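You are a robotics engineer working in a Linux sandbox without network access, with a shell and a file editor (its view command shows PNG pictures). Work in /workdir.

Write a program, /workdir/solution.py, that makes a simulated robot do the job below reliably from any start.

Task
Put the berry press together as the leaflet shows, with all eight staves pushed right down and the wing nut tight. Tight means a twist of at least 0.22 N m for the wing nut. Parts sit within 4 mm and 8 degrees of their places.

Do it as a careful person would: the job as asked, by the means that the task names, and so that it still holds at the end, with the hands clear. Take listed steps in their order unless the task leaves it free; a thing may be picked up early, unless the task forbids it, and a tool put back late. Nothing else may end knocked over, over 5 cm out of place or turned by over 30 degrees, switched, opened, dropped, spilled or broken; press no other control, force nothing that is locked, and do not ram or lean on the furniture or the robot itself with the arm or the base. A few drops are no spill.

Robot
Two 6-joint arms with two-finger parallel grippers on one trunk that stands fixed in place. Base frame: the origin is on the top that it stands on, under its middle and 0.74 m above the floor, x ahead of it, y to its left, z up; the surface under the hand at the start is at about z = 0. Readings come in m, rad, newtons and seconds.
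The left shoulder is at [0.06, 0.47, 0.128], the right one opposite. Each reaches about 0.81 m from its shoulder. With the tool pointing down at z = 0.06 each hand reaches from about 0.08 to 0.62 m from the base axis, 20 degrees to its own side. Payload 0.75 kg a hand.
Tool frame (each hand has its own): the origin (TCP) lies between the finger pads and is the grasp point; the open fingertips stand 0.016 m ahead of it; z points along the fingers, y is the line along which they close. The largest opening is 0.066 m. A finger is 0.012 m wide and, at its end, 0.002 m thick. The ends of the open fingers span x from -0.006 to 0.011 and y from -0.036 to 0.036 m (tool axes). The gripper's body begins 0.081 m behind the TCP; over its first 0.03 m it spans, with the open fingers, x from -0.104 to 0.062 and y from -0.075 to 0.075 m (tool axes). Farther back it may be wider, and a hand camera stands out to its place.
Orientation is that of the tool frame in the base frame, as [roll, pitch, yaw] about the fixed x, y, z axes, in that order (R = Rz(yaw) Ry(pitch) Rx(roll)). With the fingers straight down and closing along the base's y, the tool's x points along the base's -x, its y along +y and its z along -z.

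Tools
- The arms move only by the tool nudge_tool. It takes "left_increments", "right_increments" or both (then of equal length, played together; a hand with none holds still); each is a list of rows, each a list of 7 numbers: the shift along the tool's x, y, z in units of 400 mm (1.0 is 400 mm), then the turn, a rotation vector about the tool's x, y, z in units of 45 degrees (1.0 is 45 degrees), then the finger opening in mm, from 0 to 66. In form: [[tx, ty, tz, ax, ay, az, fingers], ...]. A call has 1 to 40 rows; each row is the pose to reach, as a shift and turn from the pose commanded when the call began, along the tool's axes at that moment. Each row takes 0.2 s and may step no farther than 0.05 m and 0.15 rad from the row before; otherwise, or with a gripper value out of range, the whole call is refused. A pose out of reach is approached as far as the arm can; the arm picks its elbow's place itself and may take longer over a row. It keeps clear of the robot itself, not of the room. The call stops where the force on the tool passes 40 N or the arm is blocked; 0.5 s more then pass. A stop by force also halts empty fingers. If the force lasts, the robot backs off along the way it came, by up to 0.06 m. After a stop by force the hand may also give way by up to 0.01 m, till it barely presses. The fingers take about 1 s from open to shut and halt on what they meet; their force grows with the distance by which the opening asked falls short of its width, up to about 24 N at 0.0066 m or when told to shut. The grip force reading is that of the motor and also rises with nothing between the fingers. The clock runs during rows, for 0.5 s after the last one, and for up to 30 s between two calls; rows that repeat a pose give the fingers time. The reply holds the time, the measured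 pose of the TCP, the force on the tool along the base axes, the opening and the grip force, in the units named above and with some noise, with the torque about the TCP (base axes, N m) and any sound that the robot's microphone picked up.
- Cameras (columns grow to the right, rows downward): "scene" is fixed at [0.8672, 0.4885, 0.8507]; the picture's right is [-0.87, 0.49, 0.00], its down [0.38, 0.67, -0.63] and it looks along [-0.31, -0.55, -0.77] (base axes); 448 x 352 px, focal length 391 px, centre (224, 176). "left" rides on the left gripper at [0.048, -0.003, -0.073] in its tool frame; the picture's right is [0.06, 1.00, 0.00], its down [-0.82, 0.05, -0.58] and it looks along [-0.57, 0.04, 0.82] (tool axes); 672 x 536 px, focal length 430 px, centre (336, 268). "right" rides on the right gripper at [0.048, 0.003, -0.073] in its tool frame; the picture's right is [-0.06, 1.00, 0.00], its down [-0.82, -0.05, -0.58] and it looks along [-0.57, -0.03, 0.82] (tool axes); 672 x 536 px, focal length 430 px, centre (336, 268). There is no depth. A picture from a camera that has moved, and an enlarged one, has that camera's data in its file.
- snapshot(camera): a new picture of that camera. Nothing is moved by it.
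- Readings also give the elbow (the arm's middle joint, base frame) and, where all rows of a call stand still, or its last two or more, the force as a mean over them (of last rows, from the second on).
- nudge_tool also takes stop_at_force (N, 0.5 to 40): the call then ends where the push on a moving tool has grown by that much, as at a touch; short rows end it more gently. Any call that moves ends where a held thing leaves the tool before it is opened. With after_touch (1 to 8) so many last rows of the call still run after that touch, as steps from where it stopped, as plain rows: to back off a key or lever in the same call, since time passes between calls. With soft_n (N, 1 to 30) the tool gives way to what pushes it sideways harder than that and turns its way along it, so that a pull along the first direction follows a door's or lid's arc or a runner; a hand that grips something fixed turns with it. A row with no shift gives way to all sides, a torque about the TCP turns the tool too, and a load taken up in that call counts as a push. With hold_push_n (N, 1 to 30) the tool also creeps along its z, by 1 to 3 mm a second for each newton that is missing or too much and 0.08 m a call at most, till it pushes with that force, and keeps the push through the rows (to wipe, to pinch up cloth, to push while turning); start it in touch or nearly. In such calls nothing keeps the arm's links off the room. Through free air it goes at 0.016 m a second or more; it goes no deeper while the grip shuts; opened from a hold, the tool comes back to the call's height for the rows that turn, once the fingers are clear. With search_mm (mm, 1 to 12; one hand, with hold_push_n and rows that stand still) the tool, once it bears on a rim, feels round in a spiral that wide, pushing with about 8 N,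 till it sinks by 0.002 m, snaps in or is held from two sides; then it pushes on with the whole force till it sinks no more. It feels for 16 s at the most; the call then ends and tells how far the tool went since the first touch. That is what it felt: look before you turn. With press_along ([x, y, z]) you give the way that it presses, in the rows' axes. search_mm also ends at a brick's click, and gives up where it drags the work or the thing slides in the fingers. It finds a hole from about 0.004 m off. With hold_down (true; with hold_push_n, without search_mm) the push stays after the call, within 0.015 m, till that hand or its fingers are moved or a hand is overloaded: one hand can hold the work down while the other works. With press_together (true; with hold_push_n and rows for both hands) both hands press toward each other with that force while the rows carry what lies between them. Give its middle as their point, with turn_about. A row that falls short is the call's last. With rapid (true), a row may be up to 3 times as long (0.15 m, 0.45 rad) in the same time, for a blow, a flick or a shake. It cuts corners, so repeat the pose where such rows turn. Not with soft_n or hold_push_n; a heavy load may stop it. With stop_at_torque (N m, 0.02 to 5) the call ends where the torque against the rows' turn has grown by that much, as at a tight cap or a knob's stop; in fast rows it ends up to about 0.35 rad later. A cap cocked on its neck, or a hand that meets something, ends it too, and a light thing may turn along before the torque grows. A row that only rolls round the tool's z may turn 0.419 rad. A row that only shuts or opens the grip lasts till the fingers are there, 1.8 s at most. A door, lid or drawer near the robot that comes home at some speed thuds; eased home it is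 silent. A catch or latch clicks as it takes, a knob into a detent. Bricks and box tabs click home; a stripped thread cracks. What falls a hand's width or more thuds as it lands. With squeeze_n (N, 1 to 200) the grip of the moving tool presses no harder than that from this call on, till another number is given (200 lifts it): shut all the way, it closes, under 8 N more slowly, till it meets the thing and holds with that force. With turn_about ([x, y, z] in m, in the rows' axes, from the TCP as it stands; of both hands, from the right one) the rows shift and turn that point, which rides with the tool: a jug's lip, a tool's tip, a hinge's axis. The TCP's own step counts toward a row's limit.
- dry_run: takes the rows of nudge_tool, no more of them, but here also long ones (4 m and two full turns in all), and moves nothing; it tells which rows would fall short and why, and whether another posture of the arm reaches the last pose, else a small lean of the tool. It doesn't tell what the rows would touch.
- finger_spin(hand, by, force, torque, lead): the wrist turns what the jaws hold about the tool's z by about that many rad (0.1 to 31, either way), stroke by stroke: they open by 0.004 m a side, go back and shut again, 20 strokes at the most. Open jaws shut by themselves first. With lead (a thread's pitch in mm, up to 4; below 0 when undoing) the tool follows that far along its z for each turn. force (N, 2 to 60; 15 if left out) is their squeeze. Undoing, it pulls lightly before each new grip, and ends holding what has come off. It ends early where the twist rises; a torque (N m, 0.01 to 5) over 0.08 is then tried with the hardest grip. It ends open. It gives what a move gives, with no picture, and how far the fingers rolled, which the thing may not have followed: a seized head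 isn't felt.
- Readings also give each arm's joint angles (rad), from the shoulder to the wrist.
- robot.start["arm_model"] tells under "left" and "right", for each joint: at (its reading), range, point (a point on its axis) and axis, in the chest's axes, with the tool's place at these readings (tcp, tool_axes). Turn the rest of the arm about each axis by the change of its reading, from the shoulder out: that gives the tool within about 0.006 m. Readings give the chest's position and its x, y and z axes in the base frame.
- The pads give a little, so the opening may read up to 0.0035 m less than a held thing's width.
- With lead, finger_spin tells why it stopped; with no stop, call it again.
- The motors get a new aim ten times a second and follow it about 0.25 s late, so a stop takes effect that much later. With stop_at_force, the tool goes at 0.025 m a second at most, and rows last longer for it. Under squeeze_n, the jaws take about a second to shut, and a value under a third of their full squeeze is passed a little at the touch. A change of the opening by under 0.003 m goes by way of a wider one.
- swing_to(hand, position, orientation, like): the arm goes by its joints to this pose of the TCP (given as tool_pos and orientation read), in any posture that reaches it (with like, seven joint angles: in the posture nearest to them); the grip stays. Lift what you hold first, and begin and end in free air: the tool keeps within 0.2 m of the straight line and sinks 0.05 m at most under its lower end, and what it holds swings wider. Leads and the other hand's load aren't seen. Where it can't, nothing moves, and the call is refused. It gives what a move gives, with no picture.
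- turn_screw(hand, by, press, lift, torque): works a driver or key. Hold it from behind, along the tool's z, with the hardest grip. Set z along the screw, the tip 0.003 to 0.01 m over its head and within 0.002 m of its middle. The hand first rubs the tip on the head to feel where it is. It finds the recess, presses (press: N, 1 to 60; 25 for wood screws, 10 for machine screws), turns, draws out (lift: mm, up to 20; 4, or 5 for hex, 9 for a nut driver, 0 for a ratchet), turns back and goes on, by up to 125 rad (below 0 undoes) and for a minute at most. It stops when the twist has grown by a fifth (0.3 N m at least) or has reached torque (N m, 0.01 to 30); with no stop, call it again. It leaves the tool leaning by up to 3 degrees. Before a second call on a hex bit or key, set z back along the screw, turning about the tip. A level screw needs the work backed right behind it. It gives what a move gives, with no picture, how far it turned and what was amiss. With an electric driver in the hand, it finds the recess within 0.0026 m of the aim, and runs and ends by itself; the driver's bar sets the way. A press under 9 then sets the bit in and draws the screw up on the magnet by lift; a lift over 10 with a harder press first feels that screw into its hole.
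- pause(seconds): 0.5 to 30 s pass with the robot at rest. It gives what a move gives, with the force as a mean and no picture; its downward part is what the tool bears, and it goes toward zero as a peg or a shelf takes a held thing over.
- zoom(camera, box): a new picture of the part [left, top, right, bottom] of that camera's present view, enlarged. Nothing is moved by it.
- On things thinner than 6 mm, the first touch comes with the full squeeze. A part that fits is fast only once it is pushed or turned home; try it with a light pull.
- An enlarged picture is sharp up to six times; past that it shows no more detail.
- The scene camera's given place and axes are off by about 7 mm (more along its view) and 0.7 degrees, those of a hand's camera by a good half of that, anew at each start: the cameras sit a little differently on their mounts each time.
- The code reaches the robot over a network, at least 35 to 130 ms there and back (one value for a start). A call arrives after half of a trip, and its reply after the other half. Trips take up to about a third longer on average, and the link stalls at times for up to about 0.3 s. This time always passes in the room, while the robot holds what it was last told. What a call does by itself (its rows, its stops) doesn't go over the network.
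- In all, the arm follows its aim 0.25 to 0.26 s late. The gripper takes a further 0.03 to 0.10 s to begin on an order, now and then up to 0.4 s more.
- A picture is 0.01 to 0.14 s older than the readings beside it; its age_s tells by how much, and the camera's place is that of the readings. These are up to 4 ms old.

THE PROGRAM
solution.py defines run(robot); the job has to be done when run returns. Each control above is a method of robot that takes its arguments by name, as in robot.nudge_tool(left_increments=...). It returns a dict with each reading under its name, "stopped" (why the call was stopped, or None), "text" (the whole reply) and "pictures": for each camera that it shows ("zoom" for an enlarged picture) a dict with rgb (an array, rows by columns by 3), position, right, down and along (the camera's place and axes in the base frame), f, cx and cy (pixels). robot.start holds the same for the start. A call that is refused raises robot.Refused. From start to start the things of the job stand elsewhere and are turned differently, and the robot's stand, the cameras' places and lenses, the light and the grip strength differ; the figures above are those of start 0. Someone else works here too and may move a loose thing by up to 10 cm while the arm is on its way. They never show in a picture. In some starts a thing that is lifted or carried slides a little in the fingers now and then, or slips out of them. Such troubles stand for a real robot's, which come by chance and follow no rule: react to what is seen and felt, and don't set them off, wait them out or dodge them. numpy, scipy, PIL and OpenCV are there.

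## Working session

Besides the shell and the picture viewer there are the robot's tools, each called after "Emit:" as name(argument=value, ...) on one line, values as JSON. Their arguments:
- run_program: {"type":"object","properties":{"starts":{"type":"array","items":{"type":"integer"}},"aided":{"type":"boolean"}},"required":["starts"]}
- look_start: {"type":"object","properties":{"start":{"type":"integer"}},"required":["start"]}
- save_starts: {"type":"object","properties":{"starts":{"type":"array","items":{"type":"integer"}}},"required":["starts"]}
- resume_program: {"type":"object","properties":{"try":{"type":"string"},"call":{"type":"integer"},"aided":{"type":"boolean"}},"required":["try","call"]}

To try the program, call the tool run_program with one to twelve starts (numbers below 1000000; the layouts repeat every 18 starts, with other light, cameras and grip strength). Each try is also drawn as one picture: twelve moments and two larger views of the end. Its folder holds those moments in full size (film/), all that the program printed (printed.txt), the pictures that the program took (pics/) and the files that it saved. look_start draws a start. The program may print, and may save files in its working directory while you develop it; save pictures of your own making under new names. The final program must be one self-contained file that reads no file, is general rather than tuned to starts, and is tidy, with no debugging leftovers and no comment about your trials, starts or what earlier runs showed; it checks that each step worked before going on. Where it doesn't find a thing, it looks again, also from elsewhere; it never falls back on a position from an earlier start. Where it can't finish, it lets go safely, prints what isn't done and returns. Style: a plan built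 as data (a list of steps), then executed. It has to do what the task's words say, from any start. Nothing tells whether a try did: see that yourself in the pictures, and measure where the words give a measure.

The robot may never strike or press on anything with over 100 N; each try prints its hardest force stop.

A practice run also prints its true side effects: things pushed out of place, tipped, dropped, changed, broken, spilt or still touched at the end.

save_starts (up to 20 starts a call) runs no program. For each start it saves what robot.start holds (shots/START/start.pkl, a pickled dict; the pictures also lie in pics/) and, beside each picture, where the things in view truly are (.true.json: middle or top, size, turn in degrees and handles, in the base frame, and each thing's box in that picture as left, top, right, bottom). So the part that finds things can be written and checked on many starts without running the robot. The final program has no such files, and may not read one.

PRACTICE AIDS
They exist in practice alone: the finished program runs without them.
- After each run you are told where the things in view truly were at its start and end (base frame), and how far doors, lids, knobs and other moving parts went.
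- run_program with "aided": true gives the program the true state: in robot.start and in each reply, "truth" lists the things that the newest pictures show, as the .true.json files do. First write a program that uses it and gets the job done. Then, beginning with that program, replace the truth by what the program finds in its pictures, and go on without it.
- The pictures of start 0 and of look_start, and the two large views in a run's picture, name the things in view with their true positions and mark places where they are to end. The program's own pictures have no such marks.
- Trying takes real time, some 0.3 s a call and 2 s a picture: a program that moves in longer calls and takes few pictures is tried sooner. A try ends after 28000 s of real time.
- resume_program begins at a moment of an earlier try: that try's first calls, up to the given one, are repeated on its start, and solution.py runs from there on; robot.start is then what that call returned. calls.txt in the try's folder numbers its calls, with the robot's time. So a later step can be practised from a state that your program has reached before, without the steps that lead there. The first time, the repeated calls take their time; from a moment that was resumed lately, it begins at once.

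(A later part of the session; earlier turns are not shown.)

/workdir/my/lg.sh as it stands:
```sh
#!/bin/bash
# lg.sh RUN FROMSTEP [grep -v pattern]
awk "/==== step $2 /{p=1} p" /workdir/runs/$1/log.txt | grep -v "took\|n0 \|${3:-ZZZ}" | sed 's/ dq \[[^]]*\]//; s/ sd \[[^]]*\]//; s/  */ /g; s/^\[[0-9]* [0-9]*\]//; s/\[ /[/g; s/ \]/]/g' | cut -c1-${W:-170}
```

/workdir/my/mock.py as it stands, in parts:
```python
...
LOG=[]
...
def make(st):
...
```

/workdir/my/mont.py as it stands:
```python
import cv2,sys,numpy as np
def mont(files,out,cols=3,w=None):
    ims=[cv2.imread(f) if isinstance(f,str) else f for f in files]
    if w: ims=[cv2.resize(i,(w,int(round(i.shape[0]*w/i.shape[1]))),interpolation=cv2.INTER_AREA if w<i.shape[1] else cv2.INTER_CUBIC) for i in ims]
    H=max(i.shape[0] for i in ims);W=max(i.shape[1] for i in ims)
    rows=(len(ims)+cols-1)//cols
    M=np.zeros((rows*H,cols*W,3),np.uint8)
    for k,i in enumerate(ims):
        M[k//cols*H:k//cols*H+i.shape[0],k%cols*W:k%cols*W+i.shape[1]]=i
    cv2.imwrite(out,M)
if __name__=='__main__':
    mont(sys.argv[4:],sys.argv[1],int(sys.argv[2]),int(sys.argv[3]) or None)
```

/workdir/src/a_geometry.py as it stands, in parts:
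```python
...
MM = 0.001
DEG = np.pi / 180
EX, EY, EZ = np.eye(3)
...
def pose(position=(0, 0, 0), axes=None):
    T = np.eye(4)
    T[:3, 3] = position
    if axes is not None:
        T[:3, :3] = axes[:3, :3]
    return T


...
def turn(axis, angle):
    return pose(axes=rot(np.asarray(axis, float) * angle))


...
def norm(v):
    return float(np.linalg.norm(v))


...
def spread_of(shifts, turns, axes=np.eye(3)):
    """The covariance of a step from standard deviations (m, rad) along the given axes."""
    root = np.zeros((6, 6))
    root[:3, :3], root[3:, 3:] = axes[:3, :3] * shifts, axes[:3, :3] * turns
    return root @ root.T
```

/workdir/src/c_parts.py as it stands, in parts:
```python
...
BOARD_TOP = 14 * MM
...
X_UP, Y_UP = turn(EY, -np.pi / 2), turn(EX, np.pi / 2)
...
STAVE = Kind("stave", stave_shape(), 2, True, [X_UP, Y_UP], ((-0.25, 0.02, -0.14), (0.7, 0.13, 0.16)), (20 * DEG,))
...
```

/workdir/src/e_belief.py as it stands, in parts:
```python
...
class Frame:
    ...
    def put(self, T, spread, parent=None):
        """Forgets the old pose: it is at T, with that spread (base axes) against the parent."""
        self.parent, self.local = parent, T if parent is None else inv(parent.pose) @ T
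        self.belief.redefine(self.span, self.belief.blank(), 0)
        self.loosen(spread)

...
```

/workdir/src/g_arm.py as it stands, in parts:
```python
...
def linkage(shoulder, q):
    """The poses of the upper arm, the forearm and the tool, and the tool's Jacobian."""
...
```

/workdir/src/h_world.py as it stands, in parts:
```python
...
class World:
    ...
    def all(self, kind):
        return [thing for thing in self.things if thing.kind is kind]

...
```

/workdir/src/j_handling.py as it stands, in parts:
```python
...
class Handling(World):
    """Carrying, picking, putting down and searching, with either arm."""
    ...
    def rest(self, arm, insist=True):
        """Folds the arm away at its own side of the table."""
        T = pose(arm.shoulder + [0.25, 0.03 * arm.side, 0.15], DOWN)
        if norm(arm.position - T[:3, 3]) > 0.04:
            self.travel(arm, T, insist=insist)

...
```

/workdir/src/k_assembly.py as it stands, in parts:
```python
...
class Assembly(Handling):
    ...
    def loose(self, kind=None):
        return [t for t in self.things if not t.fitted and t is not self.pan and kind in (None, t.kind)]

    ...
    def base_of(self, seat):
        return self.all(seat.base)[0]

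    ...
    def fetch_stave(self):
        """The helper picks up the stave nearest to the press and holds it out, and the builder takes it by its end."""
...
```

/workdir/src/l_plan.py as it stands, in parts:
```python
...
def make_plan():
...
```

View /workdir/my/a.png

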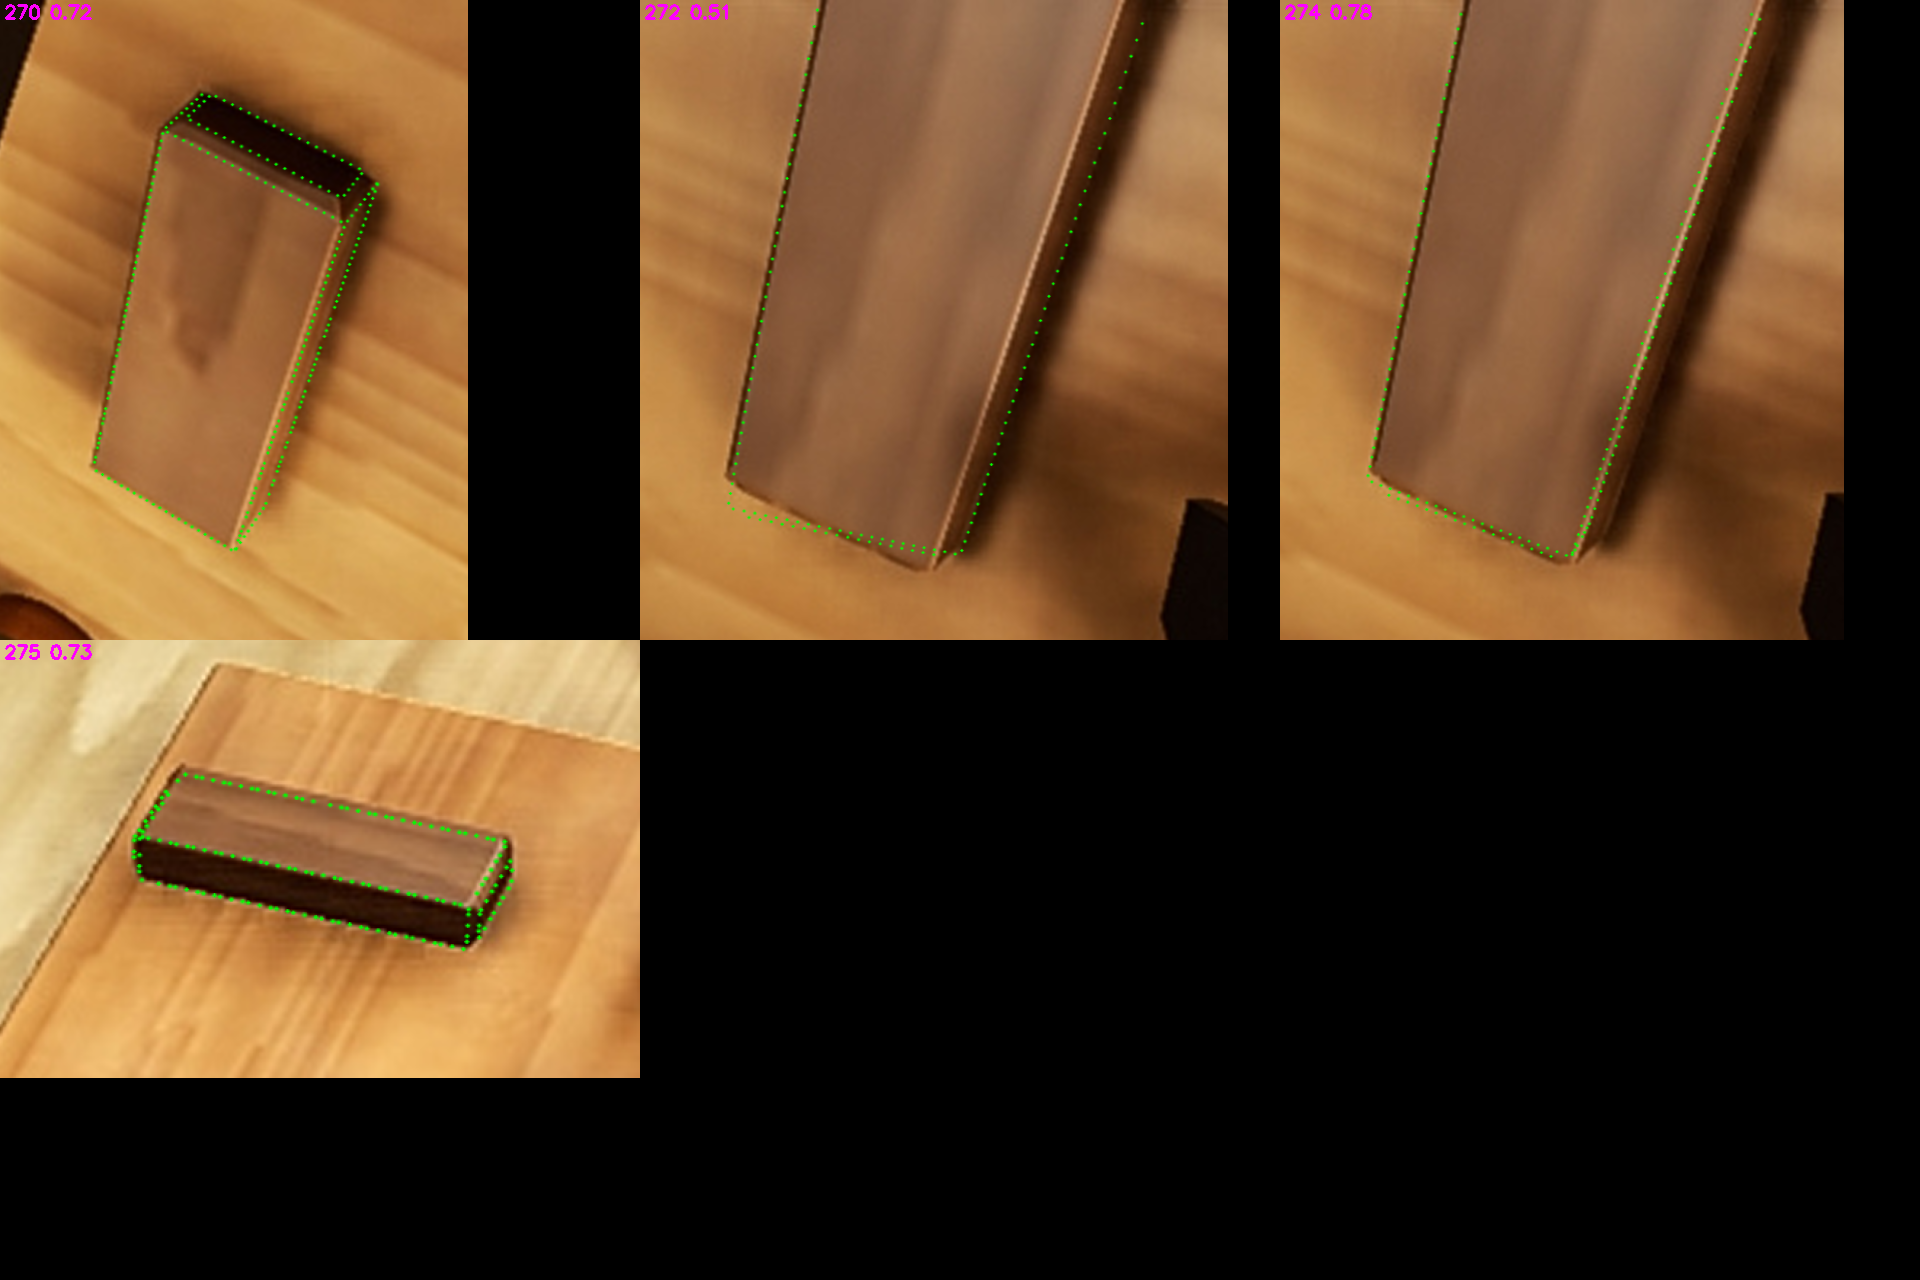

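```bash
cd /workdir; grep -h "SHORT\|REFUSED" runs/032*/log.txt | head; cat src/i_*.py; sed -n '330,426p' runs/028_start63/calls.txt | awk '{printf "%s:%s:%s ", $1,$2,substr($4,1,2)} END{print ""}'
```

```text
# ---------------------------------------------------------------- ways to take hold of things

STAND_OFF = 55 * MM
STEEPEST = 61 * DEG
TIP_HEIGHT = 1.8 * MM


@dataclass
class Pinch:
    centre: np.ndarray        # where the pads meet the thing, in its frame
    across: np.ndarray        # the line along which they close
    width: float
    depth: float              # how far the fingertips go past the centre
    give: float               # how much higher they may stay, to keep off the table
    skews: tuple = (0,)       # turns against its faces that the squeeze will put right
    cost: float = 0.0
    pad: float = PAD_MIDDLE

    def directions(self):
        """The ways in which the fingers may point."""
        first = EY if abs(self.across[2]) > 0.5 else EZ
        return np.outer(np.cos(PITCHES), first) + np.outer(np.sin(PITCHES), cross(self.across, first))


def pinch(centre, across, width, depth, give, **more):
    return Pinch(np.array(centre, float) * MM, np.asarray(across, float), width * MM, depth * MM, give * MM, **more)


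RADII = np.c_[circle(1), np.zeros(24)]
PITCHES = (np.array([0, 7.5, 15, 22.5, 30, 34, 38, 45, 52, 56, 60, 67.5, 75, 82.5]) + np.c_[0:360:90].astype(float)).ravel() * DEG
SKEWS = tuple(np.array([0, 14, -14, 28, -28]) * DEG)
PINCHES = {
    CAGE: [spot for u in RADII[::3] if abs(u[0]) < 0.9
           for spot in (pinch(50.5 * u + 25 * EZ, u, 18.3, 3.5, 0), pinch(56 * u + 24.25 * EZ, EZ, 11.5, 4, 0))],
    STAVE: [pinch(z * EZ, across, width, 4, 4, skews=SKEWS[:3]) for z in (-20, 20) for across, width in ((EY, 28), (EX, 11))],
    TUBE: [pinch(z * EZ, u, 26, 6, 3, cost=abs(z) / 20) for z in (-21, -14, 14, 21) for u in RADII[:12]],
    PLATE: [pinch(10 * EZ, u, 32, 7, 2) for u in RADII[:12]],
    BLOCK: [pinch(x * EX, EY, 30, 5, 6, skews=SKEWS, cost=abs(x) / 30) for x in (0, -16, 16, -27, 27)]
    + [pinch((x, y, 0), EZ, 16, 4, 0, skews=SKEWS, cost=0.3) for x in (-16, 16) for y in (-7, 7)],
    COLLAR: [pinch((0, 0, 0), u, 34, 5, 5) for u in RADII[:12]] + [pinch(12 * u, EZ, 10, 4, 0, cost=1) for u in RADII[::2]],
    NUT: [pinch((0, 0, 1), u, 26, 7, 3, cost=abs(u[0]), pad=2 * MM) for u in RADII[4:9]],
}
STAVE_ENDS = {end: pinch(end * 33 * EZ, EX, 11, 7, 0) for end in (-1, 1)}
NUT_WINGS = [pinch((x, 0, 9), EY, 6.5, 5, 0) for x in (-21, 21)]
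NUT_BODY = pinch((0, 0, 3.5), EY, 26, 4.5, 0, pad=2 * MM)
SPINDLE = pinch(104 * EZ, EY, 11.8, 10, 0)
TOPPLES = {CAGE: 45 * DEG, BLOCK: 45 * DEG, COLLAR: 45 * DEG, STAVE: 45 * DEG, PLATE: 25 * DEG, TUBE: 8 * DEG, NUT: 10 * DEG}


@dataclass
class Grasp:
    pinch: Pinch
    tool: np.ndarray          # the tool's pose in the thing's frame as the fingers shut
    held: np.ndarray          # the same once they have squared it
    opening: float
    cost: float = 0.0


def tool_at(spot, z, y):
    """The tool's pose in a thing's frame for a pinch, pointing along z and closing along y."""
    x = cross(y, z)
    return pose(spot.centre + z * (spot.depth - FINGER_TIP) - x * spot.pad, np.c_[x, y, z])


def slant(kind, held):
    """How far a tool that holds a thing like this leans when the thing is the right way up."""
    return float(np.arccos(np.clip(abs(held[2, 2]) if kind.flips else -held[2, 2], -1, 1)))


def release_pose(kind, held):
    """How to turn a thing held like this before letting go: level, or so that it falls level; None if there is no way."""
    for way in kind.rests:
        rest = min((way @ like for like in kind.likes(24 if way[2, 2] < 0.5 else 1)), key=lambda R: R[2] @ held[:, 2])
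        z = (rest @ held)[:3, 2]
        tip = np.clip(angle_between(z, -EZ) - 45 * DEG, 0, TOPPLES.get(kind, 0))
        if angle_between(z, -EZ) - tip < 53 * DEG:
            return turn(unit(cross(z, -EZ)), tip) @ rest
    return None


def reachable_grasps(arm, thing):
    """Grasps from above that the arm can reach, the most natural first."""
    T, found = thing.pose, []
    up = T[2, :3]
    for spot in PINCHES[thing.kind]:
        if abs(spot.across @ up) > 0.6 or spot.centre @ up < -6 * MM:
            continue
        normal = unit(up - (up @ spot.across) * spot.across)
        for z, skewed, sign in itertools.product(spot.directions(), spot.skews, (1, -1)):
            if -z @ up < np.cos(STEEPEST):
                continue
            held = tool_at(spot, z, sign * spot.across)
            tool = pose(spot.centre, rot(normal * skewed)) @ pose(-spot.centre) @ held
            q = arm.joints_for(T @ tool, 0.03)
            if q is not None:
                lean = angle_between(z, -up) + (slant(thing.kind, held) if thing.kind is not STAVE else 0)
                cost = (spot.cost + lean + 2.5 * abs(skewed) + 1.5 * abs(spot.across @ up) + 0.03 * norm(q - arm.q)
                        + 3 * max(0, ELBOW_BEND + 0.5 - q[2]) + 0.3 * abs(q[3]) + 2 * max(0, abs(q[5]) - 2.7)
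                        + sum(0.7 * arm.balks_near(apply(T @ tool, -back * EZ), 12 * MM) for back in (0, STAND_OFF)))
                opening = spot.width / np.cos(skewed) + 14 * MM * abs(np.tan(skewed)) + 18 * MM
                found.append(Grasp(spot, tool, held, opening, cost))
    return sorted(found, key=lambda grasp: grasp.cost)


def free_grasp(arm, thing, grasp, obstacles, room):
    """The grasp, raised off the table as far as it must be, or None if the hand has no room for it."""
    T, lift, lack = thing.pose @ grasp.tool, 0.0, 1.0
    while lack > 0.2 * MM:
        lack = max(0, TIP_HEIGHT - obstacles.height(hand_bodies(T, grasp.opening) + hand_bodies(T, grasp.pinch.width)))
        T, lift = moved(T, lack * EZ), lift + lack
        if lift > grasp.pinch.give:
            return None
    own = apply(thing.pose, thing.shape.skin)
    for back in (0, 0.4 * STAND_OFF, STAND_OFF):
        q = arm.joints_for(T @ shift(z=-back))
        if q is None or obstacles.gap(arm.bodies(q, grasp.opening)) < room + 0.1 * back:
            return None
        if min(shape.distance(at, own) for shape, at in arm.bodies(q, grasp.opening)[:3]) < 2 * MM:
            return None
    rise = thing.pose[2, :3] * lift
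    return Grasp(grasp.pinch, moved(grasp.tool, rise), moved(grasp.held, rise), grasp.opening, grasp.cost)


def sample(ranked, most):
    """The first of a ranked list and some of the rest, about so many in all."""
    return ranked[:most // 2] + ranked[most // 2::max(1, 2 * len(ranked) // most - 1)]


def free_grasps(arm, thing, obstacles, suits, mosts=(120, 120, 900)):
    """Suitable grasps with ample room round the hand, then those with less; of each class so many are tried."""
    grasps = list(filter(suits, reachable_grasps(arm, thing)))
    for most, (room, narrower, higher) in zip(mosts, np.array([[7, 0, 0], [2.5, 7, 0], [1.5, 10, 2]]) * MM):
        for grasp in filter(suits, sample(grasps, most)):
            spot = replace(grasp.pinch, give=grasp.pinch.give + higher)
            free = free_grasp(arm, thing, replace(grasp, pinch=spot, opening=grasp.opening - narrower), obstacles, room)
            if free:
                yield free


def stretch(arm, kind, T):
    """About how far an arm has to reach out for the handiest pinch on a thing at T."""
    outward = unit((T[:3, 3] - arm.shoulder) * [1, 1, 0])

    def reach(spot):
        swing = max(0, np.arcsin(min(1, abs(T[:3, :3] @ spot.across @ outward))) - max(spot.skews) / 2)
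        return (apply(T, spot.centre) - arm.shoulder) @ outward + HAND * (1 - np.cos(swing))

    return min((reach(spot) for spot in PINCHES[kind] if abs(spot.across @ T[2, :3]) < 0.6), default=1.0)


def pushes(kind, T):
    """Strokes [(fingertip's path, thing's poses, slant)] that slide a thing at T along from its side."""
    skin = apply(T, kind.shape.skin) - T[:3, 3]
    sides = ConvexHull(skin[skin[:, 2] < skin[:, 2].min() + 12 * MM, :2]).equations
    for ray, slanted in itertools.product(circle(1, 36), np.array([0, 20, -20]) * DEG):
        side = min(sides, key=lambda side: side[:2] @ ray / side[2])
        lever, outward = np.r_[-ray * side[2] / (side[:2] @ ray), 0], np.r_[side[:2], 0]
        force = rot(slanted * EZ) @ -outward
        spin = cross(lever, force) / (0.55 * kind.shape.radius) ** 2
        pace = 4 * MM / norm(force + cross(spin, lever))
        step = pose(T[:3, 3] + pace * force, rot(pace * spin)) @ pose(-T[:3, 3])
        motions = [np.linalg.matrix_power(step, k) for k in range(15)]
        path = [T[:3, 3] + lever + 9 * MM * outward] + [apply(M, T[:3, 3] + lever) for M in motions]
        for count in (8, 11, 15):
            yield path[:count + 1], [M @ T for M in motions[:count]], slanted


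def ways_to_take(kind, held, width):
    """Pinches [(pinch, tool's pose in the thing's frame)] for taking a thing out of a hand that holds it like this."""
    if kind is STAVE:
        end = -int(np.sign(apply(held, FINGER_TIP * EZ)[2]))
        ways = [(STAVE_ENDS[end], -end * EZ)]
    else:
        ways = [(spot, z) for spot in (NUT_WINGS if kind is NUT else PINCHES[kind]) for z in spot.directions()
                if 65 * DEG < angle_between(z, held[:3, 2]) < 112 * DEG]

    def sweep(T, shut):
        return hand_bodies(T, shut) + hand_bodies(T, shut + 18 * MM) + hand_bodies(T @ shift(z=-20 * MM), shut + 18 * MM)

    giver, found = Obstacles(sweep(held, width), None), []
    for (spot, z), sign in itertools.product(ways, (1, -1)):
        taken = tool_at(spot, z, sign * spot.across)
        if kind is STAVE or release_pose(kind, taken) is not None:
            gap = giver.gap(sweep(taken, spot.width))
            if gap > 4 * MM:
                found.append((0.2 * spot.cost + 0.2 * slant(kind, taken) - 100 * min(gap, 14 * MM), spot, taken))
    return [way[1:] for way in sorted(found, key=lambda way: way[0])]


def best_goal(arm, held, opening, goals, rises, fits):
    """Of the poses [(cost, pose)] for a held thing, the easiest that fits and is in reach at each rise above it."""
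    options = []
    for cost, goal in goals:
        joints = []
        for rise in rises:
            joints.append(arm.joints_for(moved(goal @ held, rise * EZ), 0.06))
            if joints[-1] is None or abs(joints[-1][5] - joints[0][5]) > 1:
                break
        else:
            q = joints[0]
            options.append((cost + 0.05 * norm(q - arm.q) + 0.5 * abs(q[3]) + 2 * max(0, abs(q[5]) - 2.6)
                            + 2 * max(0, ELBOW_BEND + 0.6 - min(j[2] for j in joints)), goal, q))
    options.sort(key=lambda option: option[0])
    return next(((cost, goal) for cost, goal, q in options[:120] if fits(goal, arm.bodies(q, opening))), None)
330:742.4:zo 331:742.5:zo 332:742.6:zo 333:742.8:zo 334:743.0:zo 335:743.1:zo 336:750.2:nu 337:751.0:nu 338:751.8:nu 339:752.6:nu 340:752.7:zo 341:752.9:zo 342:753.0:zo 343:753.1:zo 344:753.2:zo 345:753.3:zo 346:753.5:zo 347:753.6:zo 348:753.8:zo 349:760.4:nu 350:761.2:nu 351:762.1:nu 352:762.9:nu 353:763.0:zo 354:763.1:zo 355:763.2:zo 356:763.4:zo 357:763.5:zo 358:763.6:zo 359:763.8:zo 360:763.9:zo 361:764.0:zo 362:771.1:nu 363:771.9:nu 364:772.7:nu 365:773.5:nu 366:773.6:zo 367:773.8:zo 368:773.9:zo 369:774.0:zo 370:774.1:zo 371:774.2:zo 372:774.4:zo 373:774.5:zo 374:774.6:zo 375:780.8:nu 376:781.6:nu 377:782.4:nu 378:783.2:nu 379:783.4:zo 380:783.5:zo 381:783.6:zo 382:783.7:zo 383:783.9:zo 384:784.0:zo 385:784.1:zo 386:784.3:zo 387:784.4:zo 388:790.0:nu 389:790.8:nu 390:791.7:nu 391:792.5:nu 392:792.6:zo 393:792.7:zo 394:792.9:zo 395:793.0:zo 396:793.1:zo 397:793.3:zo 398:793.4:zo 399:793.5:zo 400:793.7:zo 401:800.4:nu 402:801.2:nu 403:802.0:nu 404:802.8:nu 405:803.0:zo 406:803.1:zo 407:803.2:zo 408:803.3:zo 409:803.4:zo 410:803.5:zo 411:803.7:zo 412:803.8:zo 413:803.9:zo 414:810.8:nu 415:811.7:nu 416:812.5:nu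 417:813.3:nu 418:813.5:zo 419:813.6:zo 420:813.7:zo 421:813.8:zo 422:814.0:zo 423:814.1:zo 424:814.3:zo 425:814.4:zo 426:814.5:zo 
```

View /workdir/runs/028_start65/film.png

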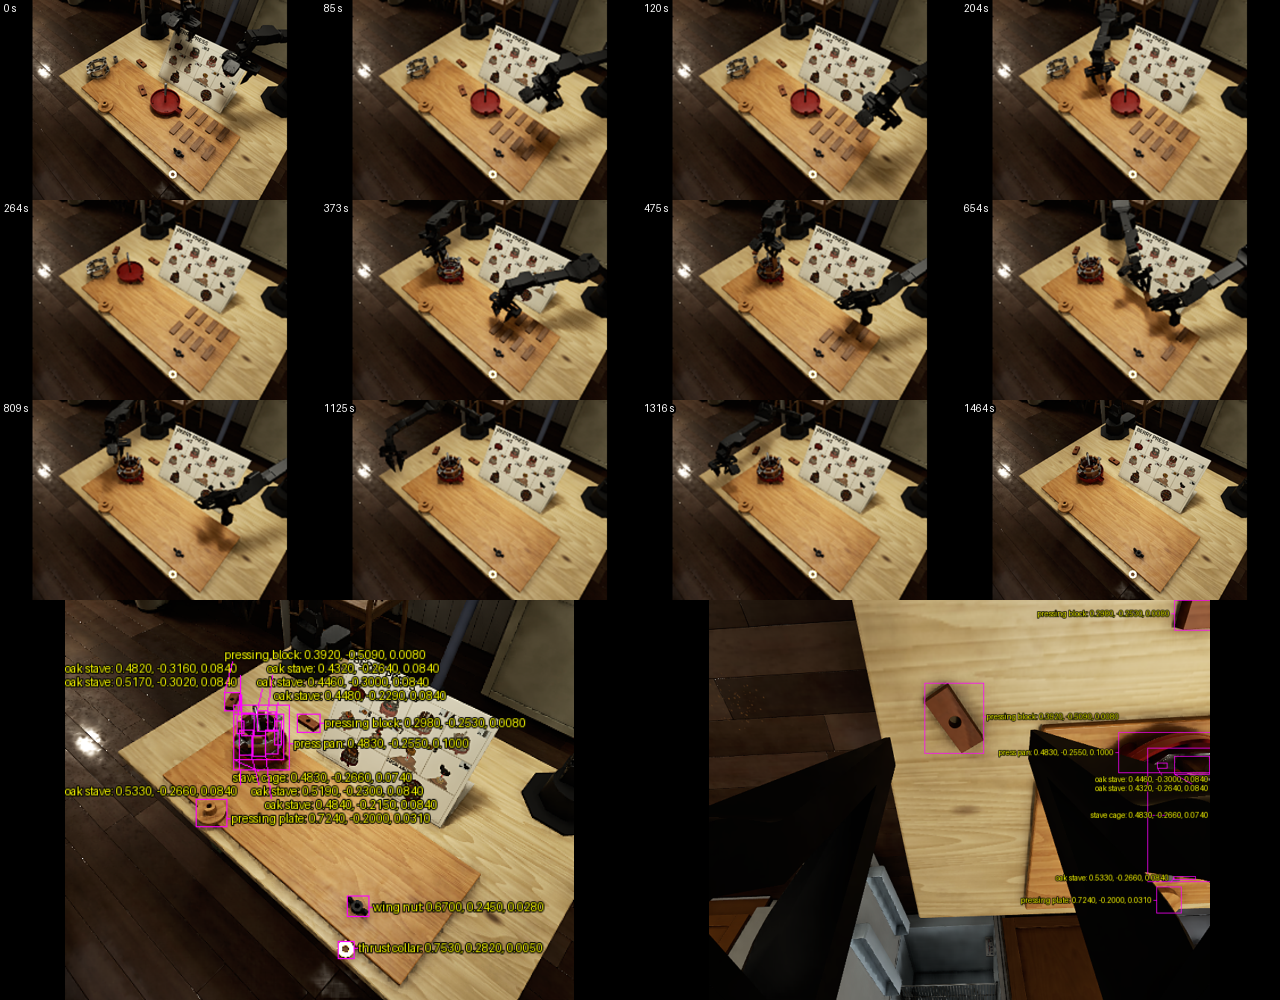

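```bash
cd /workdir; sed -n '235,322p' runs/028_start63/calls.txt | awk '{printf "%s:%s:%s ", $1,$2,substr($4,1,2)} END{print ""}'; cd my; cat > t42.py <<'E'
import mock
from mock import *
Handling.route=mock._route
for yaw in range(0,180,30):
    job=make(9); LOG.clear(); t0=time.time()
    for a in job.arms: job.rest(a)
    job.site=np.array([.473,-.24,BOARD_TOP]); job.pan.put(pose(job.site,turn(EZ,-150*DEG)),spread_of(1*MM,1*DEG))
    used=[]; plan=make_plan()
    for st in plan[2:10]:
        s=st.arguments[0]; t=next(t for t in job.all(s.kind) if t not in used); used.append(t)
        t.put(job.base_of(s).pose@s.local,spread_of(1*MM,1*DEG),job.base_of(s)); t.fitted=True
    t=job.loose(STAVE)[0]; t.put(pose([.503,-.376,.0195],turn(EZ,yaw*DEG)@X_UP),spread_of(1*MM,1*DEG))
    for n in range(4):
        try: job.fetch_stave(); LOG.append('OK'); break
        except Trouble as e: LOG.append('[%s]'%e)
    print(yaw,'%.0fs'%(time.time()-t0),*LOG)
E
OMP_NUM_THREADS=1 python3 t42.py
```

```text
235:594.2:nu 236:595.0:nu 237:595.9:nu 238:600.6:nu 239:601.5:nu 240:602.3:nu 241:603.1:sw 242:608.2:nu 243:608.3:zo 244:608.5:zo 245:608.6:zo 246:608.7:zo 247:608.8:zo 248:609.0:zo 249:609.1:zo 250:609.2:zo 251:609.3:zo 252:615.1:nu 253:615.2:sn 254:618.0:nu 255:619.7:nu 256:621.0:nu 257:622.6:nu 258:628.8:nu 259:628.9:sn 260:635.9:nu 261:636.0:sn 262:638.8:nu 263:639.8:nu 264:641.0:nu 265:643.1:nu 266:643.2:sn 267:650.2:nu 268:650.3:sn 269:656.1:nu 270:658.7:nu 271:658.9:sn 272:661.8:nu 273:662.6:nu 274:667.4:nu 275:668.2:nu 276:668.3:zo 277:668.5:zo 278:668.6:zo 279:668.7:zo 280:668.8:zo 281:669.0:zo 282:669.1:zo 283:669.2:zo 284:669.4:zo 285:672.6:nu 286:672.7:sn 287:675.5:nu 288:676.3:nu 289:677.1:nu 290:677.3:zo 291:677.4:zo 292:677.5:zo 293:677.7:zo 294:677.8:zo 295:678.0:zo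 296:678.1:zo 297:678.2:zo 298:678.3:zo 299:680.9:nu 300:681.0:sn 301:688.1:nu 302:690.8:nu 303:692.6:nu 304:695.0:nu 305:696.0:nu 306:697.2:nu 307:700.2:nu 308:700.3:sn 309:704.5:nu 310:704.6:sn 311:710.3:nu 312:712.9:nu 313:715.5:nu 314:716.9:nu 315:719.0:nu 316:721.4:nu 317:723.8:nu 318:724.9:nu 319:725.9:nu 320:727.5:nu 321:727.6:sn 322:735.3:nu 
0 4s R:stave(t15 s75) ->0.39,0.05 [a stave had to be moved first] [the stave lies otherwise than it seemed] [the stave lies otherwise than it seemed] [the stave lies otherwise than it seemed]
30 3s R:stave(t15 s75) ->0.39,0.05 [a stave had to be moved first] [the stave lies otherwise than it seemed] [the stave lies otherwise than it seemed] [the stave lies otherwise than it seemed]
60 3s ->0.39,0.03 [a stave had to be moved first] [the stave lies otherwise than it seemed] [the stave lies otherwise than it seemed] [the stave lies otherwise than it seemed]
90 3s R:stave(t15 s75) ->0.39,0.05 [a stave had to be moved first] [the stave lies otherwise than it seemed] [the stave lies otherwise than it seemed] [the stave lies otherwise than it seemed]
120 3s R:stave(t15 s75) ->0.39,0.05 [a stave had to be moved first] [the stave lies otherwise than it seemed] [the stave lies otherwise than it seemed] [the stave lies otherwise than it seemed]
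150 3s R:stave(t15 s75) ->0.39,0.05 [a stave had to be moved first] [the stave lies otherwise than it seemed] [the stave lies otherwise than it seemed] [the stave lies otherwise than it seemed]
```

View /workdir/runs/028_start63/film.png

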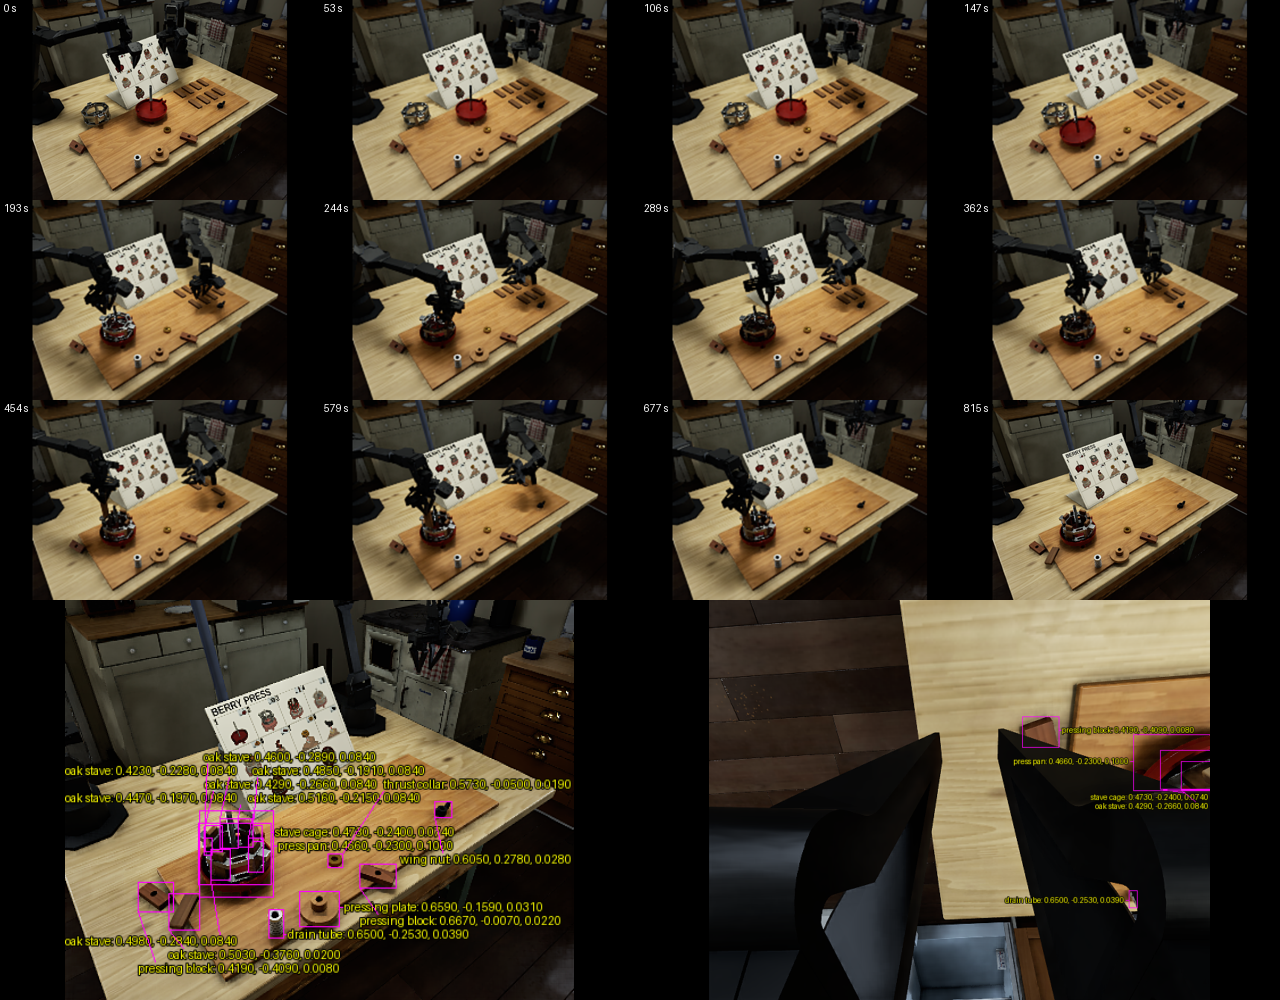

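```bash
cd /workdir; sed -n '165,243p' runs/028_start63/calls.txt | awk 'NR>1{printf "%s:%.1f%s ", $1,$2-t,substr($4,1,2)} {t=$2} END{print ""}'; grep -h "PUSH stave" runs/032*/log.txt runs/026*/log.txt | awk '{print $5,$6}' | sort | uniq -c; W=110 my/lg.sh 032_start63 9 | grep -A22 -m1 "shut_on right"; sed -n '/^def spot/,$p' src/f_*.py
```

```text
166:1.7nu 167:1.2nu 168:1.6nu 169:6.7nu 170:0.1sn 171:4.7nu 172:0.1sn 173:2.8nu 174:1.3nu 175:1.0nu 176:1.8nu 177:0.1sn 178:7.4nu 179:0.1sn 180:5.4nu 181:2.1nu 182:1.4nu 183:2.2nu 184:2.3nu 185:1.7nu 186:0.1sn 187:8.1nu 188:0.1sn 189:2.8nu 190:1.6nu 191:1.2nu 192:1.7nu 193:6.8nu 194:0.2sn 195:5.5nu 196:0.1sn 197:2.8nu 198:1.2nu 199:1.2nu 200:1.8nu 201:0.1sn 202:9.1nu 203:0.1sn 204:6.3nu 205:2.7nu 206:1.8nu 207:1.4nu 208:2.3nu 209:1.8nu 210:1.7nu 211:0.1sn 212:8.6nu 213:0.1sn 214:2.8nu 215:1.6nu 216:1.4nu 217:1.6nu 218:5.9nu 219:0.1sn 220:6.0nu 221:0.2sn 222:2.8nu 223:1.6nu 224:1.3nu 225:1.0nu 226:1.8nu 227:0.2sn 228:10.1nu 229:0.1sn 230:6.2nu 231:2.6nu 232:2.0nu 233:1.4nu 234:2.5nu 235:0.8nu 236:0.8nu 237:0.9nu 238:4.7nu 239:0.9nu 240:0.8nu 241:0.8sw 242:5.1nu 243:0.1zo 
      7 0 False
    105 0 True
      1 1 False
      6 1 True
      1 2 True
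 shut_on right stave 
 l 6 rows at [432. 172. 147.] err [0.5 0.6 0.3] 0.2° w46.1
 see#229 r>stave 0.79 n192 [-0.6 0.6 -0.] [0.1 0.2 -0.1]
 see#230 r>stave 0.79 n192 [-0.6 0.6 -0.] [0.1 0.2 -0.1]
 see#231 r>stave 0.79 n192 [-0. 0.1 -0.1] [0. 0. -0.]
 r 36 rows at [504. -282. 200.] err [1.6 1.1 0.7] 0.3° w9.7
 line_up stave 
 see#232 r>stave 0.67 n192 [-0.3 -0.1 0.5] [-0. 0. 0.1]
 see#233 r>stave 0.67 n192 [-0.3 -0.2 0.6] [-0. 0. 0.1]
 see#234 r>stave 0.68 n192 [-0.1 -0.1 0.3] [-0. 0. 0.]
 see#235 r>pan+7 0.66 n863 [-0.1 0.1 0.2] [0. -0.1 0.1]
 see#236 r>pan+7 0.66 n859 [-0.1 0.2 0.1] [0. -0.1 0.3]
 see#237 r>pan 0.65 n201 [-0.2 0.2 0.] [0. -0. 0.]
 see#238 r>cage+6 0.64 n681 [0. -0.1 0.3] [0. -0.1 0.1]
 r 10 rows at [502. -283. 191.] err [-0.3 -0.2 -0.5] 0.3° w9.7
 r 6 rows at [502. -282. 181.] err [-0.3 0.2 3.7] 0.5° w9.7
 r 4 rows at [502. -283. 170.] err [-0.5 0.1 3.4] 0.4° w9.7
 r 8 rows at [504. -282. 125.] err [1. 1.1 6.9] 0.3° w9.7
 PUSH stave 0 True rise -0.5
 let_go right cage
 r 5 rows at [500. -281. 164.] err [-2.3 1.4 0.2] 0.2° w18.3
 is_seated stave
 see#239 r>pan+7 0.54 n607 [0.2 0. 0.7] [0. -0. 0.1]
def spot(view, wanted, board, places, others):
    """Matches [(score, kind, pose)] for the wanted things {kind: number}, the best first."""
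    reference = board_tint(view, board)
    rough = sorted((c for place in places for c in candidates_in_cell(view, list(wanted), board, place, reference)),
                   key=lambda c: -c[0])
    matches = []
    for kind, number in wanted.items():
        sites = []
        for T in (c[2] for c in rough if c[1] is kind):
            site = next((s for s in sites if norm(T[:3, 3] - s[0][:3, 3]) < max(20 * MM, 0.5 * kind.shape.radius)), None)
            if site is None and len(sites) < number + (2 if kind.twins > 1 else 4):
                sites.append([T])
            elif site and all(norm(np.abs(T[2, :3]) - np.abs(other[2, :3])) > 0.15 for other in site):
                site.append(T)
        for site in sites:
            best = refined(view, kind, site[0], board, others, reference)
            for T in site[1:4]:
                if best[0] < 0.7:
                    best = max(best, refined(view, kind, T, board, others, reference), key=lambda m: m[0])
            matches.append(best)
    return sorted(matches, key=lambda m: -m[0])
```

```bash
cd /workdir/my; cat > t43.py <<'E'
from vis import *
for f in sorted(glob.glob('/workdir/runs/0[23][256]_*/wrench.txt'))[-15:]:
    W=np.loadtxt(f); F=np.linalg.norm(W[:,13:16],axis=1); out=[]
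    for k in np.argsort(-F)[:3]:
        sh=np.array([.06,.47*W[k,0],.128]); P=linkage(sh,W[k,1:7])[2][:3,3]; C=linkage(sh,W[k,7:13])[2][:3,3]
        out.append('%s z%.0f d%s'%(W[k,13:16].round(0),P[2]*1e3,((C-P)*1e3).round(0)))
    print(f.split('/')[-2],(F>22).sum(),*out)
E
python3 t43.py | sed 's/  */ /g'; grep -B1 -A1 "let_go right cage" ../runs/032_start63/log.txt | cut -c1-60 | head -32
```

```text
026_start47 14 [-0. 22. 17.] z311 d[ 252. -946. 18.] [ 0. 20. 17.] z396 d[ 332. -618. 26.] [ 1. 20. 15.] z432 d[ 194. -188. 11.]
026_start50 2 [-2. 18. 13.] z533 d[ -452. -1233. 14.] [-2. 19. 12.] z528 d[ -451. -1237. 16.] [ 0. -14. -16.] z182 d[ 308. -447. 9.]
026_start51 9 [-2. 26. 3.] z732 d[-618. -701. 15.] [ 0. -19. -15.] z290 d[ 314. -445. 8.] [ -3. -23. -6.] z633 d[-800. -801. 5.]
026_start52 4 [ 1. 22. -13.] z414 d[218. 219. 20.] [ -2. 20. -15.] z327 d[-947. 1091. 22.] [ 0. -18. -16.] z293 d[ 303. -439. 10.]
026_start53 0 [ 0. 15. 16.] z667 d[ 217. -392. 22.] [ 0. 14. 15.] z700 d[ 209. -384. 20.] [ 0. -13. -15.] z208 d[ 271. -356. -1.]
026_start55 3 [-1. 14. 19.] z137 d[ -147. -1365. 16.] [-2. 19. 13.] z519 d[ -416. -1253. 11.] [-2. 19. 12.] z513 d[ -416. -1256. 15.]
026_start56 8 [ 2. 26. -10.] z537 d[-388. -96. 22.] [-0. 19. 18.] z330 d[ 344. -637. 21.] [-0. 23. 12.] z619 d[ 246. -731. 14.]
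026_start57 3 [ 0. -22. 7.] z540 d[287. 465. 1.] [-2. 17. 15.] z407 d[ -764. -1265. 18.] [-1. 18. 12.] z493 d[ -311. -1269. 14.]
026_start58 9 [ 1. 24. -14.] z382 d[180. 168. 18.] [ 2. 23. 13.] z529 d[-358. 95. 18.] [ 2. 23. 12.] z537 d[-352. 95. 16.]
026_start59 2 [ 2. 24. -10.] z526 d[-537. -75. 21.] [ 0. -13. -18.] z76 d[ 327. -489. 4.] [-1. 20. 10.] z622 d[ -115. -1089. 12.]
026_start61 0 [ -0. -18. 12.] z194 d[325. 812. 3.] [ -0. -18. 12.] z196 d[326. 798. 1.] [-0. 13. 17.] z737 d[ 208. -583. 27.]
026_start62 3 [ 0. -14. -20.] z117 d[ 330. -504. 10.] [ 2. 20. 13.] z533 d[-357. 105. 12.] [ 2. 18. 12.] z535 d[-355. 105. 10.]
032_start63 14 [ 1. 15. 22.] z109 d[ 213. -194. 19.] [-2. 23. 12.] z564 d[ -398. -1196. 15.] [-0. 24. 10.] z689 d[ 243. -568. 12.]
032_start65 9 [-0. 22. 17.] z309 d[ 254. -943. 20.] [ 0. 19. 17.] z419 d[ 333. -616. 13.] [ 1. 20. 12.] z593 d[-147. 64. 15.]
032_start75 0 [ 0. 17. -12.] z551 d[305. 549. 14.] [-1. 17. 11.] z568 d[ -86. -1141. 17.] [ 0. 19. -8.] z654 d[266. 482. 13.]
```

```bash
cd /workdir/my; sed -i 's/13:16/14:17/g; s/W\[k,1:7\]/W[k,2:8]/; s/W\[k,7:13\]/W[k,8:14]/' t43.py; python3 t43.py | sed 's/  */ /g'; grep -A1 "let_go right" ../runs/032_start63/log.txt | cut -c1-70 | head -8
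```

```text
026_start47 18 [20. 17. 9.] z206 d[-4. -1. 20.] [22. 17. 1.] z80 d[ 1. 3. 24.] [20. 15. 8.] z219 d[-4. -0. 21.]
026_start50 2 [18. 13. 6.] z190 d[-3. 1. 20.] [19. 12. 6.] z197 d[-3. 0. 20.] [18. 11. 5.] z175 d[-2. 1. 19.]
026_start51 10 [26. 3. 3.] z102 d[ 1. 2. 22.] [-23. -6. -6.] z103 d[ 3. 0. 12.] [-19. -15. -4.] z125 d[ 2. -0. 13.]
026_start52 5 [ 22. -13. 1.] z83 d[ 1. -3. 23.] [ 20. -15. 2.] z88 d[ 0. -2. 24.] [-18. -16. -4.] z118 d[ 2. -0. 13.]
026_start53 0 [15. 16. 1.] z122 d[ 3. -10. 10.] [14. 15. 0.] z122 d[ 3. -9. 9.] [-13. -15. 1.] z125 d[ 2. -0. 14.]
026_start55 5 [19. 13. 6.] z190 d[-1. 1. 19.] [19. 12. 5.] z188 d[-3. 0. 20.] [14. 19. 1.] z82 d[ 1. 3. 22.]
026_start56 10 [ 26. -10. 1.] z81 d[ 2. 2. 24.] [19. 18. 8.] z205 d[-4. -0. 21.] [23. 12. 8.] z255 d[-5. -1. 20.]
026_start57 6 [-22. 7. -3.] z72 d[ 3. -2. 13.] [17. 15. 6.] z218 d[-4. -1. 18.] [15. 15. 6.] z218 d[-4. -1. 18.]
026_start58 13 [ 24. -14. 2.] z79 d[ 1. -2. 25.] [23. 13. 7.] z195 d[-3. -0. 20.] [23. 12. 7.] z190 d[-3. 1. 19.]
026_start59 4 [ 24. -10. -0.] z79 d[ 2. 0. 25.] [20. 10. 8.] z216 d[-3. 1. 19.] [20. -8. 7.] z209 d[-3. -1. 17.]
026_start61 0 [-18. 12. 4.] z35 d[ 2. -3. 13.] [-18. 12. 3.] z34 d[ 1. -4. 14.] [13. 17. -1.] z115 d[ 9. -12. 16.]
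026_start62 6 [20. 13. 6.] z190 d[-2. 1. 20.] [-14. -20. 1.] z118 d[ 2. 1. 12.] [18. 12. 6.] z197 d[-2. 1. 19.]
032_start63 14 [15. 22. 2.] z81 d[-3. 3. 21.] [24. 10. 8.] z254 d[-6. 1. 21.] [23. 12. 7.] z190 d[-3. 0. 20.]
032_start65 10 [22. 17. 2.] z77 d[ 1. 2. 25.] [19. 17. 8.] z205 d[-2. -1. 20.] [20. 12. 6.] z193 d[-3. 0. 18.]
032_start75 0 [ 17. -12. 6.] z211 d[-3. 1. 15.] [17. 11. 6.] z189 d[-2. 0. 18.] [19. -8. 6.] z203 d[-3. -0. 19.]
[58 122] let_go right  pan
[60 127]   r 10 rows at [ 501. -282.  211.] err [-1.   0.8  1.4] 0.5° 
--
[85 180] let_go right  cage
[87 183]   r 5 rows at [ 515. -212.  169.] err [-1.5 -0.4  2. ] 0.3° d
--
[112 232] let_go right  cage
[114 234]   r 5 rows at [ 485. -191.  166.] err [-1.   0.3  0.7] 0.3° 
```

```bash
cd /workdir; cat > solution.py <<'E'
def run(robot):
    def show(r):
        print(r["stopped"], [l for l in r["text"].split("\n") if not l.startswith(("left_", "chest", "right_contact", "right_wrist", "right_grip", "right_fin", "right_elbow", "right joints", "right_mean"))])
    show(robot.start)
    up = [[0.05 * k, 0, -0.08 * k, 0, 0, 0, 40] for k in range(1, 9)]
    show(robot.nudge_tool(right_increments=up + up[::-1] + [[0, 0, 0, 0, 0, 0, 40]] * 3))
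    show(robot.nudge_tool(right_increments=[[0, 0, 0, 0, 0, 0, 40]]))
    show(robot.nudge_tool(right_increments=up))
    for rows in ([[0, 0, 0, 0, 0, 0, 40]], [[0, 0, 0.05, 0, 0, 0, 40]], [[0, 0, 0.11, 0, 0, 0, 40]]):
        try:
            show(robot.nudge_tool(right_increments=rows))
        except robot.Refused as e:
            print("refused", e)
E
```

```text
(no output)
```

Emit:
resume_program(try="032_start75", call=4)

```text
start 75: the program ran to its end; ended at 18 s after 6 calls; force stops 0; side effects: none; picture: runs/033_start75/film.png
truly, at the start (base frame, m): press pan middle [0.489, -0.051, 0.1], turned 92.0 degrees; stave cage middle [0.479, -0.31, 0.044], turned 92.0 degrees; oak stave middle [0.513, 0.104, 0.02], turned 6.0 degrees; oak stave middle [0.512, 0.166, 0.02], turned 6.0 degrees; oak stave middle [0.51, 0.228, 0.02], turned 6.0 degrees; oak stave middle [0.508, 0.29, 0.02], turned 6.0 degrees; oak stave middle [0.393, 0.101, 0.02], turned 6.0 degrees; oak stave middle [0.392, 0.163, 0.02], turned 6.0 degrees; oak stave middle [0.39, 0.225, 0.02], turned 6.0 degrees; oak stave middle [0.389, 0.287, 0.02], turned 6.0 degrees; drain tube middle [0.605, -0.436, 0.039], turned -178.0 degrees; pressing plate middle [0.413, -0.491, 0.025], turned -35.0 degrees; pressing block middle [0.609, -0.277, 0.022], turned 8.0 degrees; pressing block middle [0.534, -0.48, 0.015], turned 4.0 degrees; thrust collar middle [0.631, 0.274, 0.019], turned -23.0 degrees; wing nut middle [0.606, 0.197, 0.028], turned 92.0 degrees
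truly, at the end (base frame, m): press pan middle [0.489, -0.051, 0.1], turned 92.0 degrees; stave cage middle [0.479, -0.31, 0.044], turned 92.0 degrees; oak stave middle [0.513, 0.104, 0.02], turned 6.0 degrees; oak stave middle [0.512, 0.166, 0.02], turned 6.0 degrees; oak stave middle [0.51, 0.228, 0.02], turned 6.0 degrees; oak stave middle [0.508, 0.29, 0.02], turned 6.0 degrees; oak stave middle [0.393, 0.101, 0.02], turned 6.0 degrees; oak stave middle [0.392, 0.163, 0.02], turned 6.0 degrees; oak stave middle [0.39, 0.225, 0.02], turned 6.0 degrees; oak stave middle [0.389, 0.287, 0.02], turned 6.0 degrees; drain tube middle [0.605, -0.436, 0.039], turned -178.0 degrees; pressing plate middle [0.413, -0.491, 0.025], turned -35.0 degrees; pressing block middle [0.609, -0.277, 0.022], turned 8.0 degrees; pressing block middle [0.534, -0.48, 0.015], turned 4.0 degrees; thrust collar middle [0.631, 0.274, 0.019], turned -23.0 degrees; wing nut middle [0.606, 0.197, 0.028], turned 92.0 degrees
None ['t: 12.2', 'right_tool_pos: [0.3094, -0.5006, 0.2785]', 'right_orientation: [-3.138, 0.002, 3.14]', 'right_joint angles: [-0.12, -0.346, 0.0, 1.756, -0.002, 1.73, -0.119]']
None ['t: 13.8', 'right_tool_pos: [0.2291, -0.4976, 0.402]', 'right_orientation: [-3.142, 0.007, 3.14]', 'right_joint angles: [-0.162, -0.435, 0.0, 1.377, 0.0, 2.194, -0.162]', 'right hand out of reach, approached as far as the arm can: row 5 (row 5: joint 5 at its end (1 is at the shoulder); short by 0.039 m and 0.0 rad)']
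None ['t: 14.6', 'right_tool_pos: [0.229, -0.4976, 0.4021]', 'right_orientation: [-3.142, 0.007, 3.14]', 'right_joint angles: [-0.162, -0.436, 0.0, 1.377, 0.0, 2.194, -0.162]']
None ['t: 15.4', 'right_tool_pos: [0.2272, -0.4971, 0.4033]', 'right_orientation: [3.14, 0.014, 3.14]', 'right_joint angles: [-0.166, -0.442, 0.0, 1.375, 0.005, 2.194, -0.162]', 'right hand out of reach, approached as far as the arm can: row 1 (row 1: joint 5 at its end (1 is at the shoulder); short by 0.037 m and 0.0 rad)']
None ['t: 16.2', 'right_tool_pos: [0.2272, -0.4971, 0.4034]', 'right_orientation: [3.14, 0.014, 3.14]', 'right_joint angles: [-0.166, -0.442, 0.0, 1.375, 0.005, 2.194, -0.162]']
None ['t: 17.0', 'right_tool_pos: [0.2259, -0.4968, 0.3863]', 'right_orientation: [3.14, 0.023, 3.14]', 'right_joint angles: [-0.166, -0.483, 0.0, 1.473, 0.005, 2.131, -0.162]']
None ['t: 17.9', 'right_tool_pos: [0.2266, -0.4972, 0.3419]', 'right_orientation: [3.14, 0.021, 3.14]', 'right_joint angles: [-0.168, -0.553, 0.0, 1.688, 0.005, 1.988, -0.166]']
```

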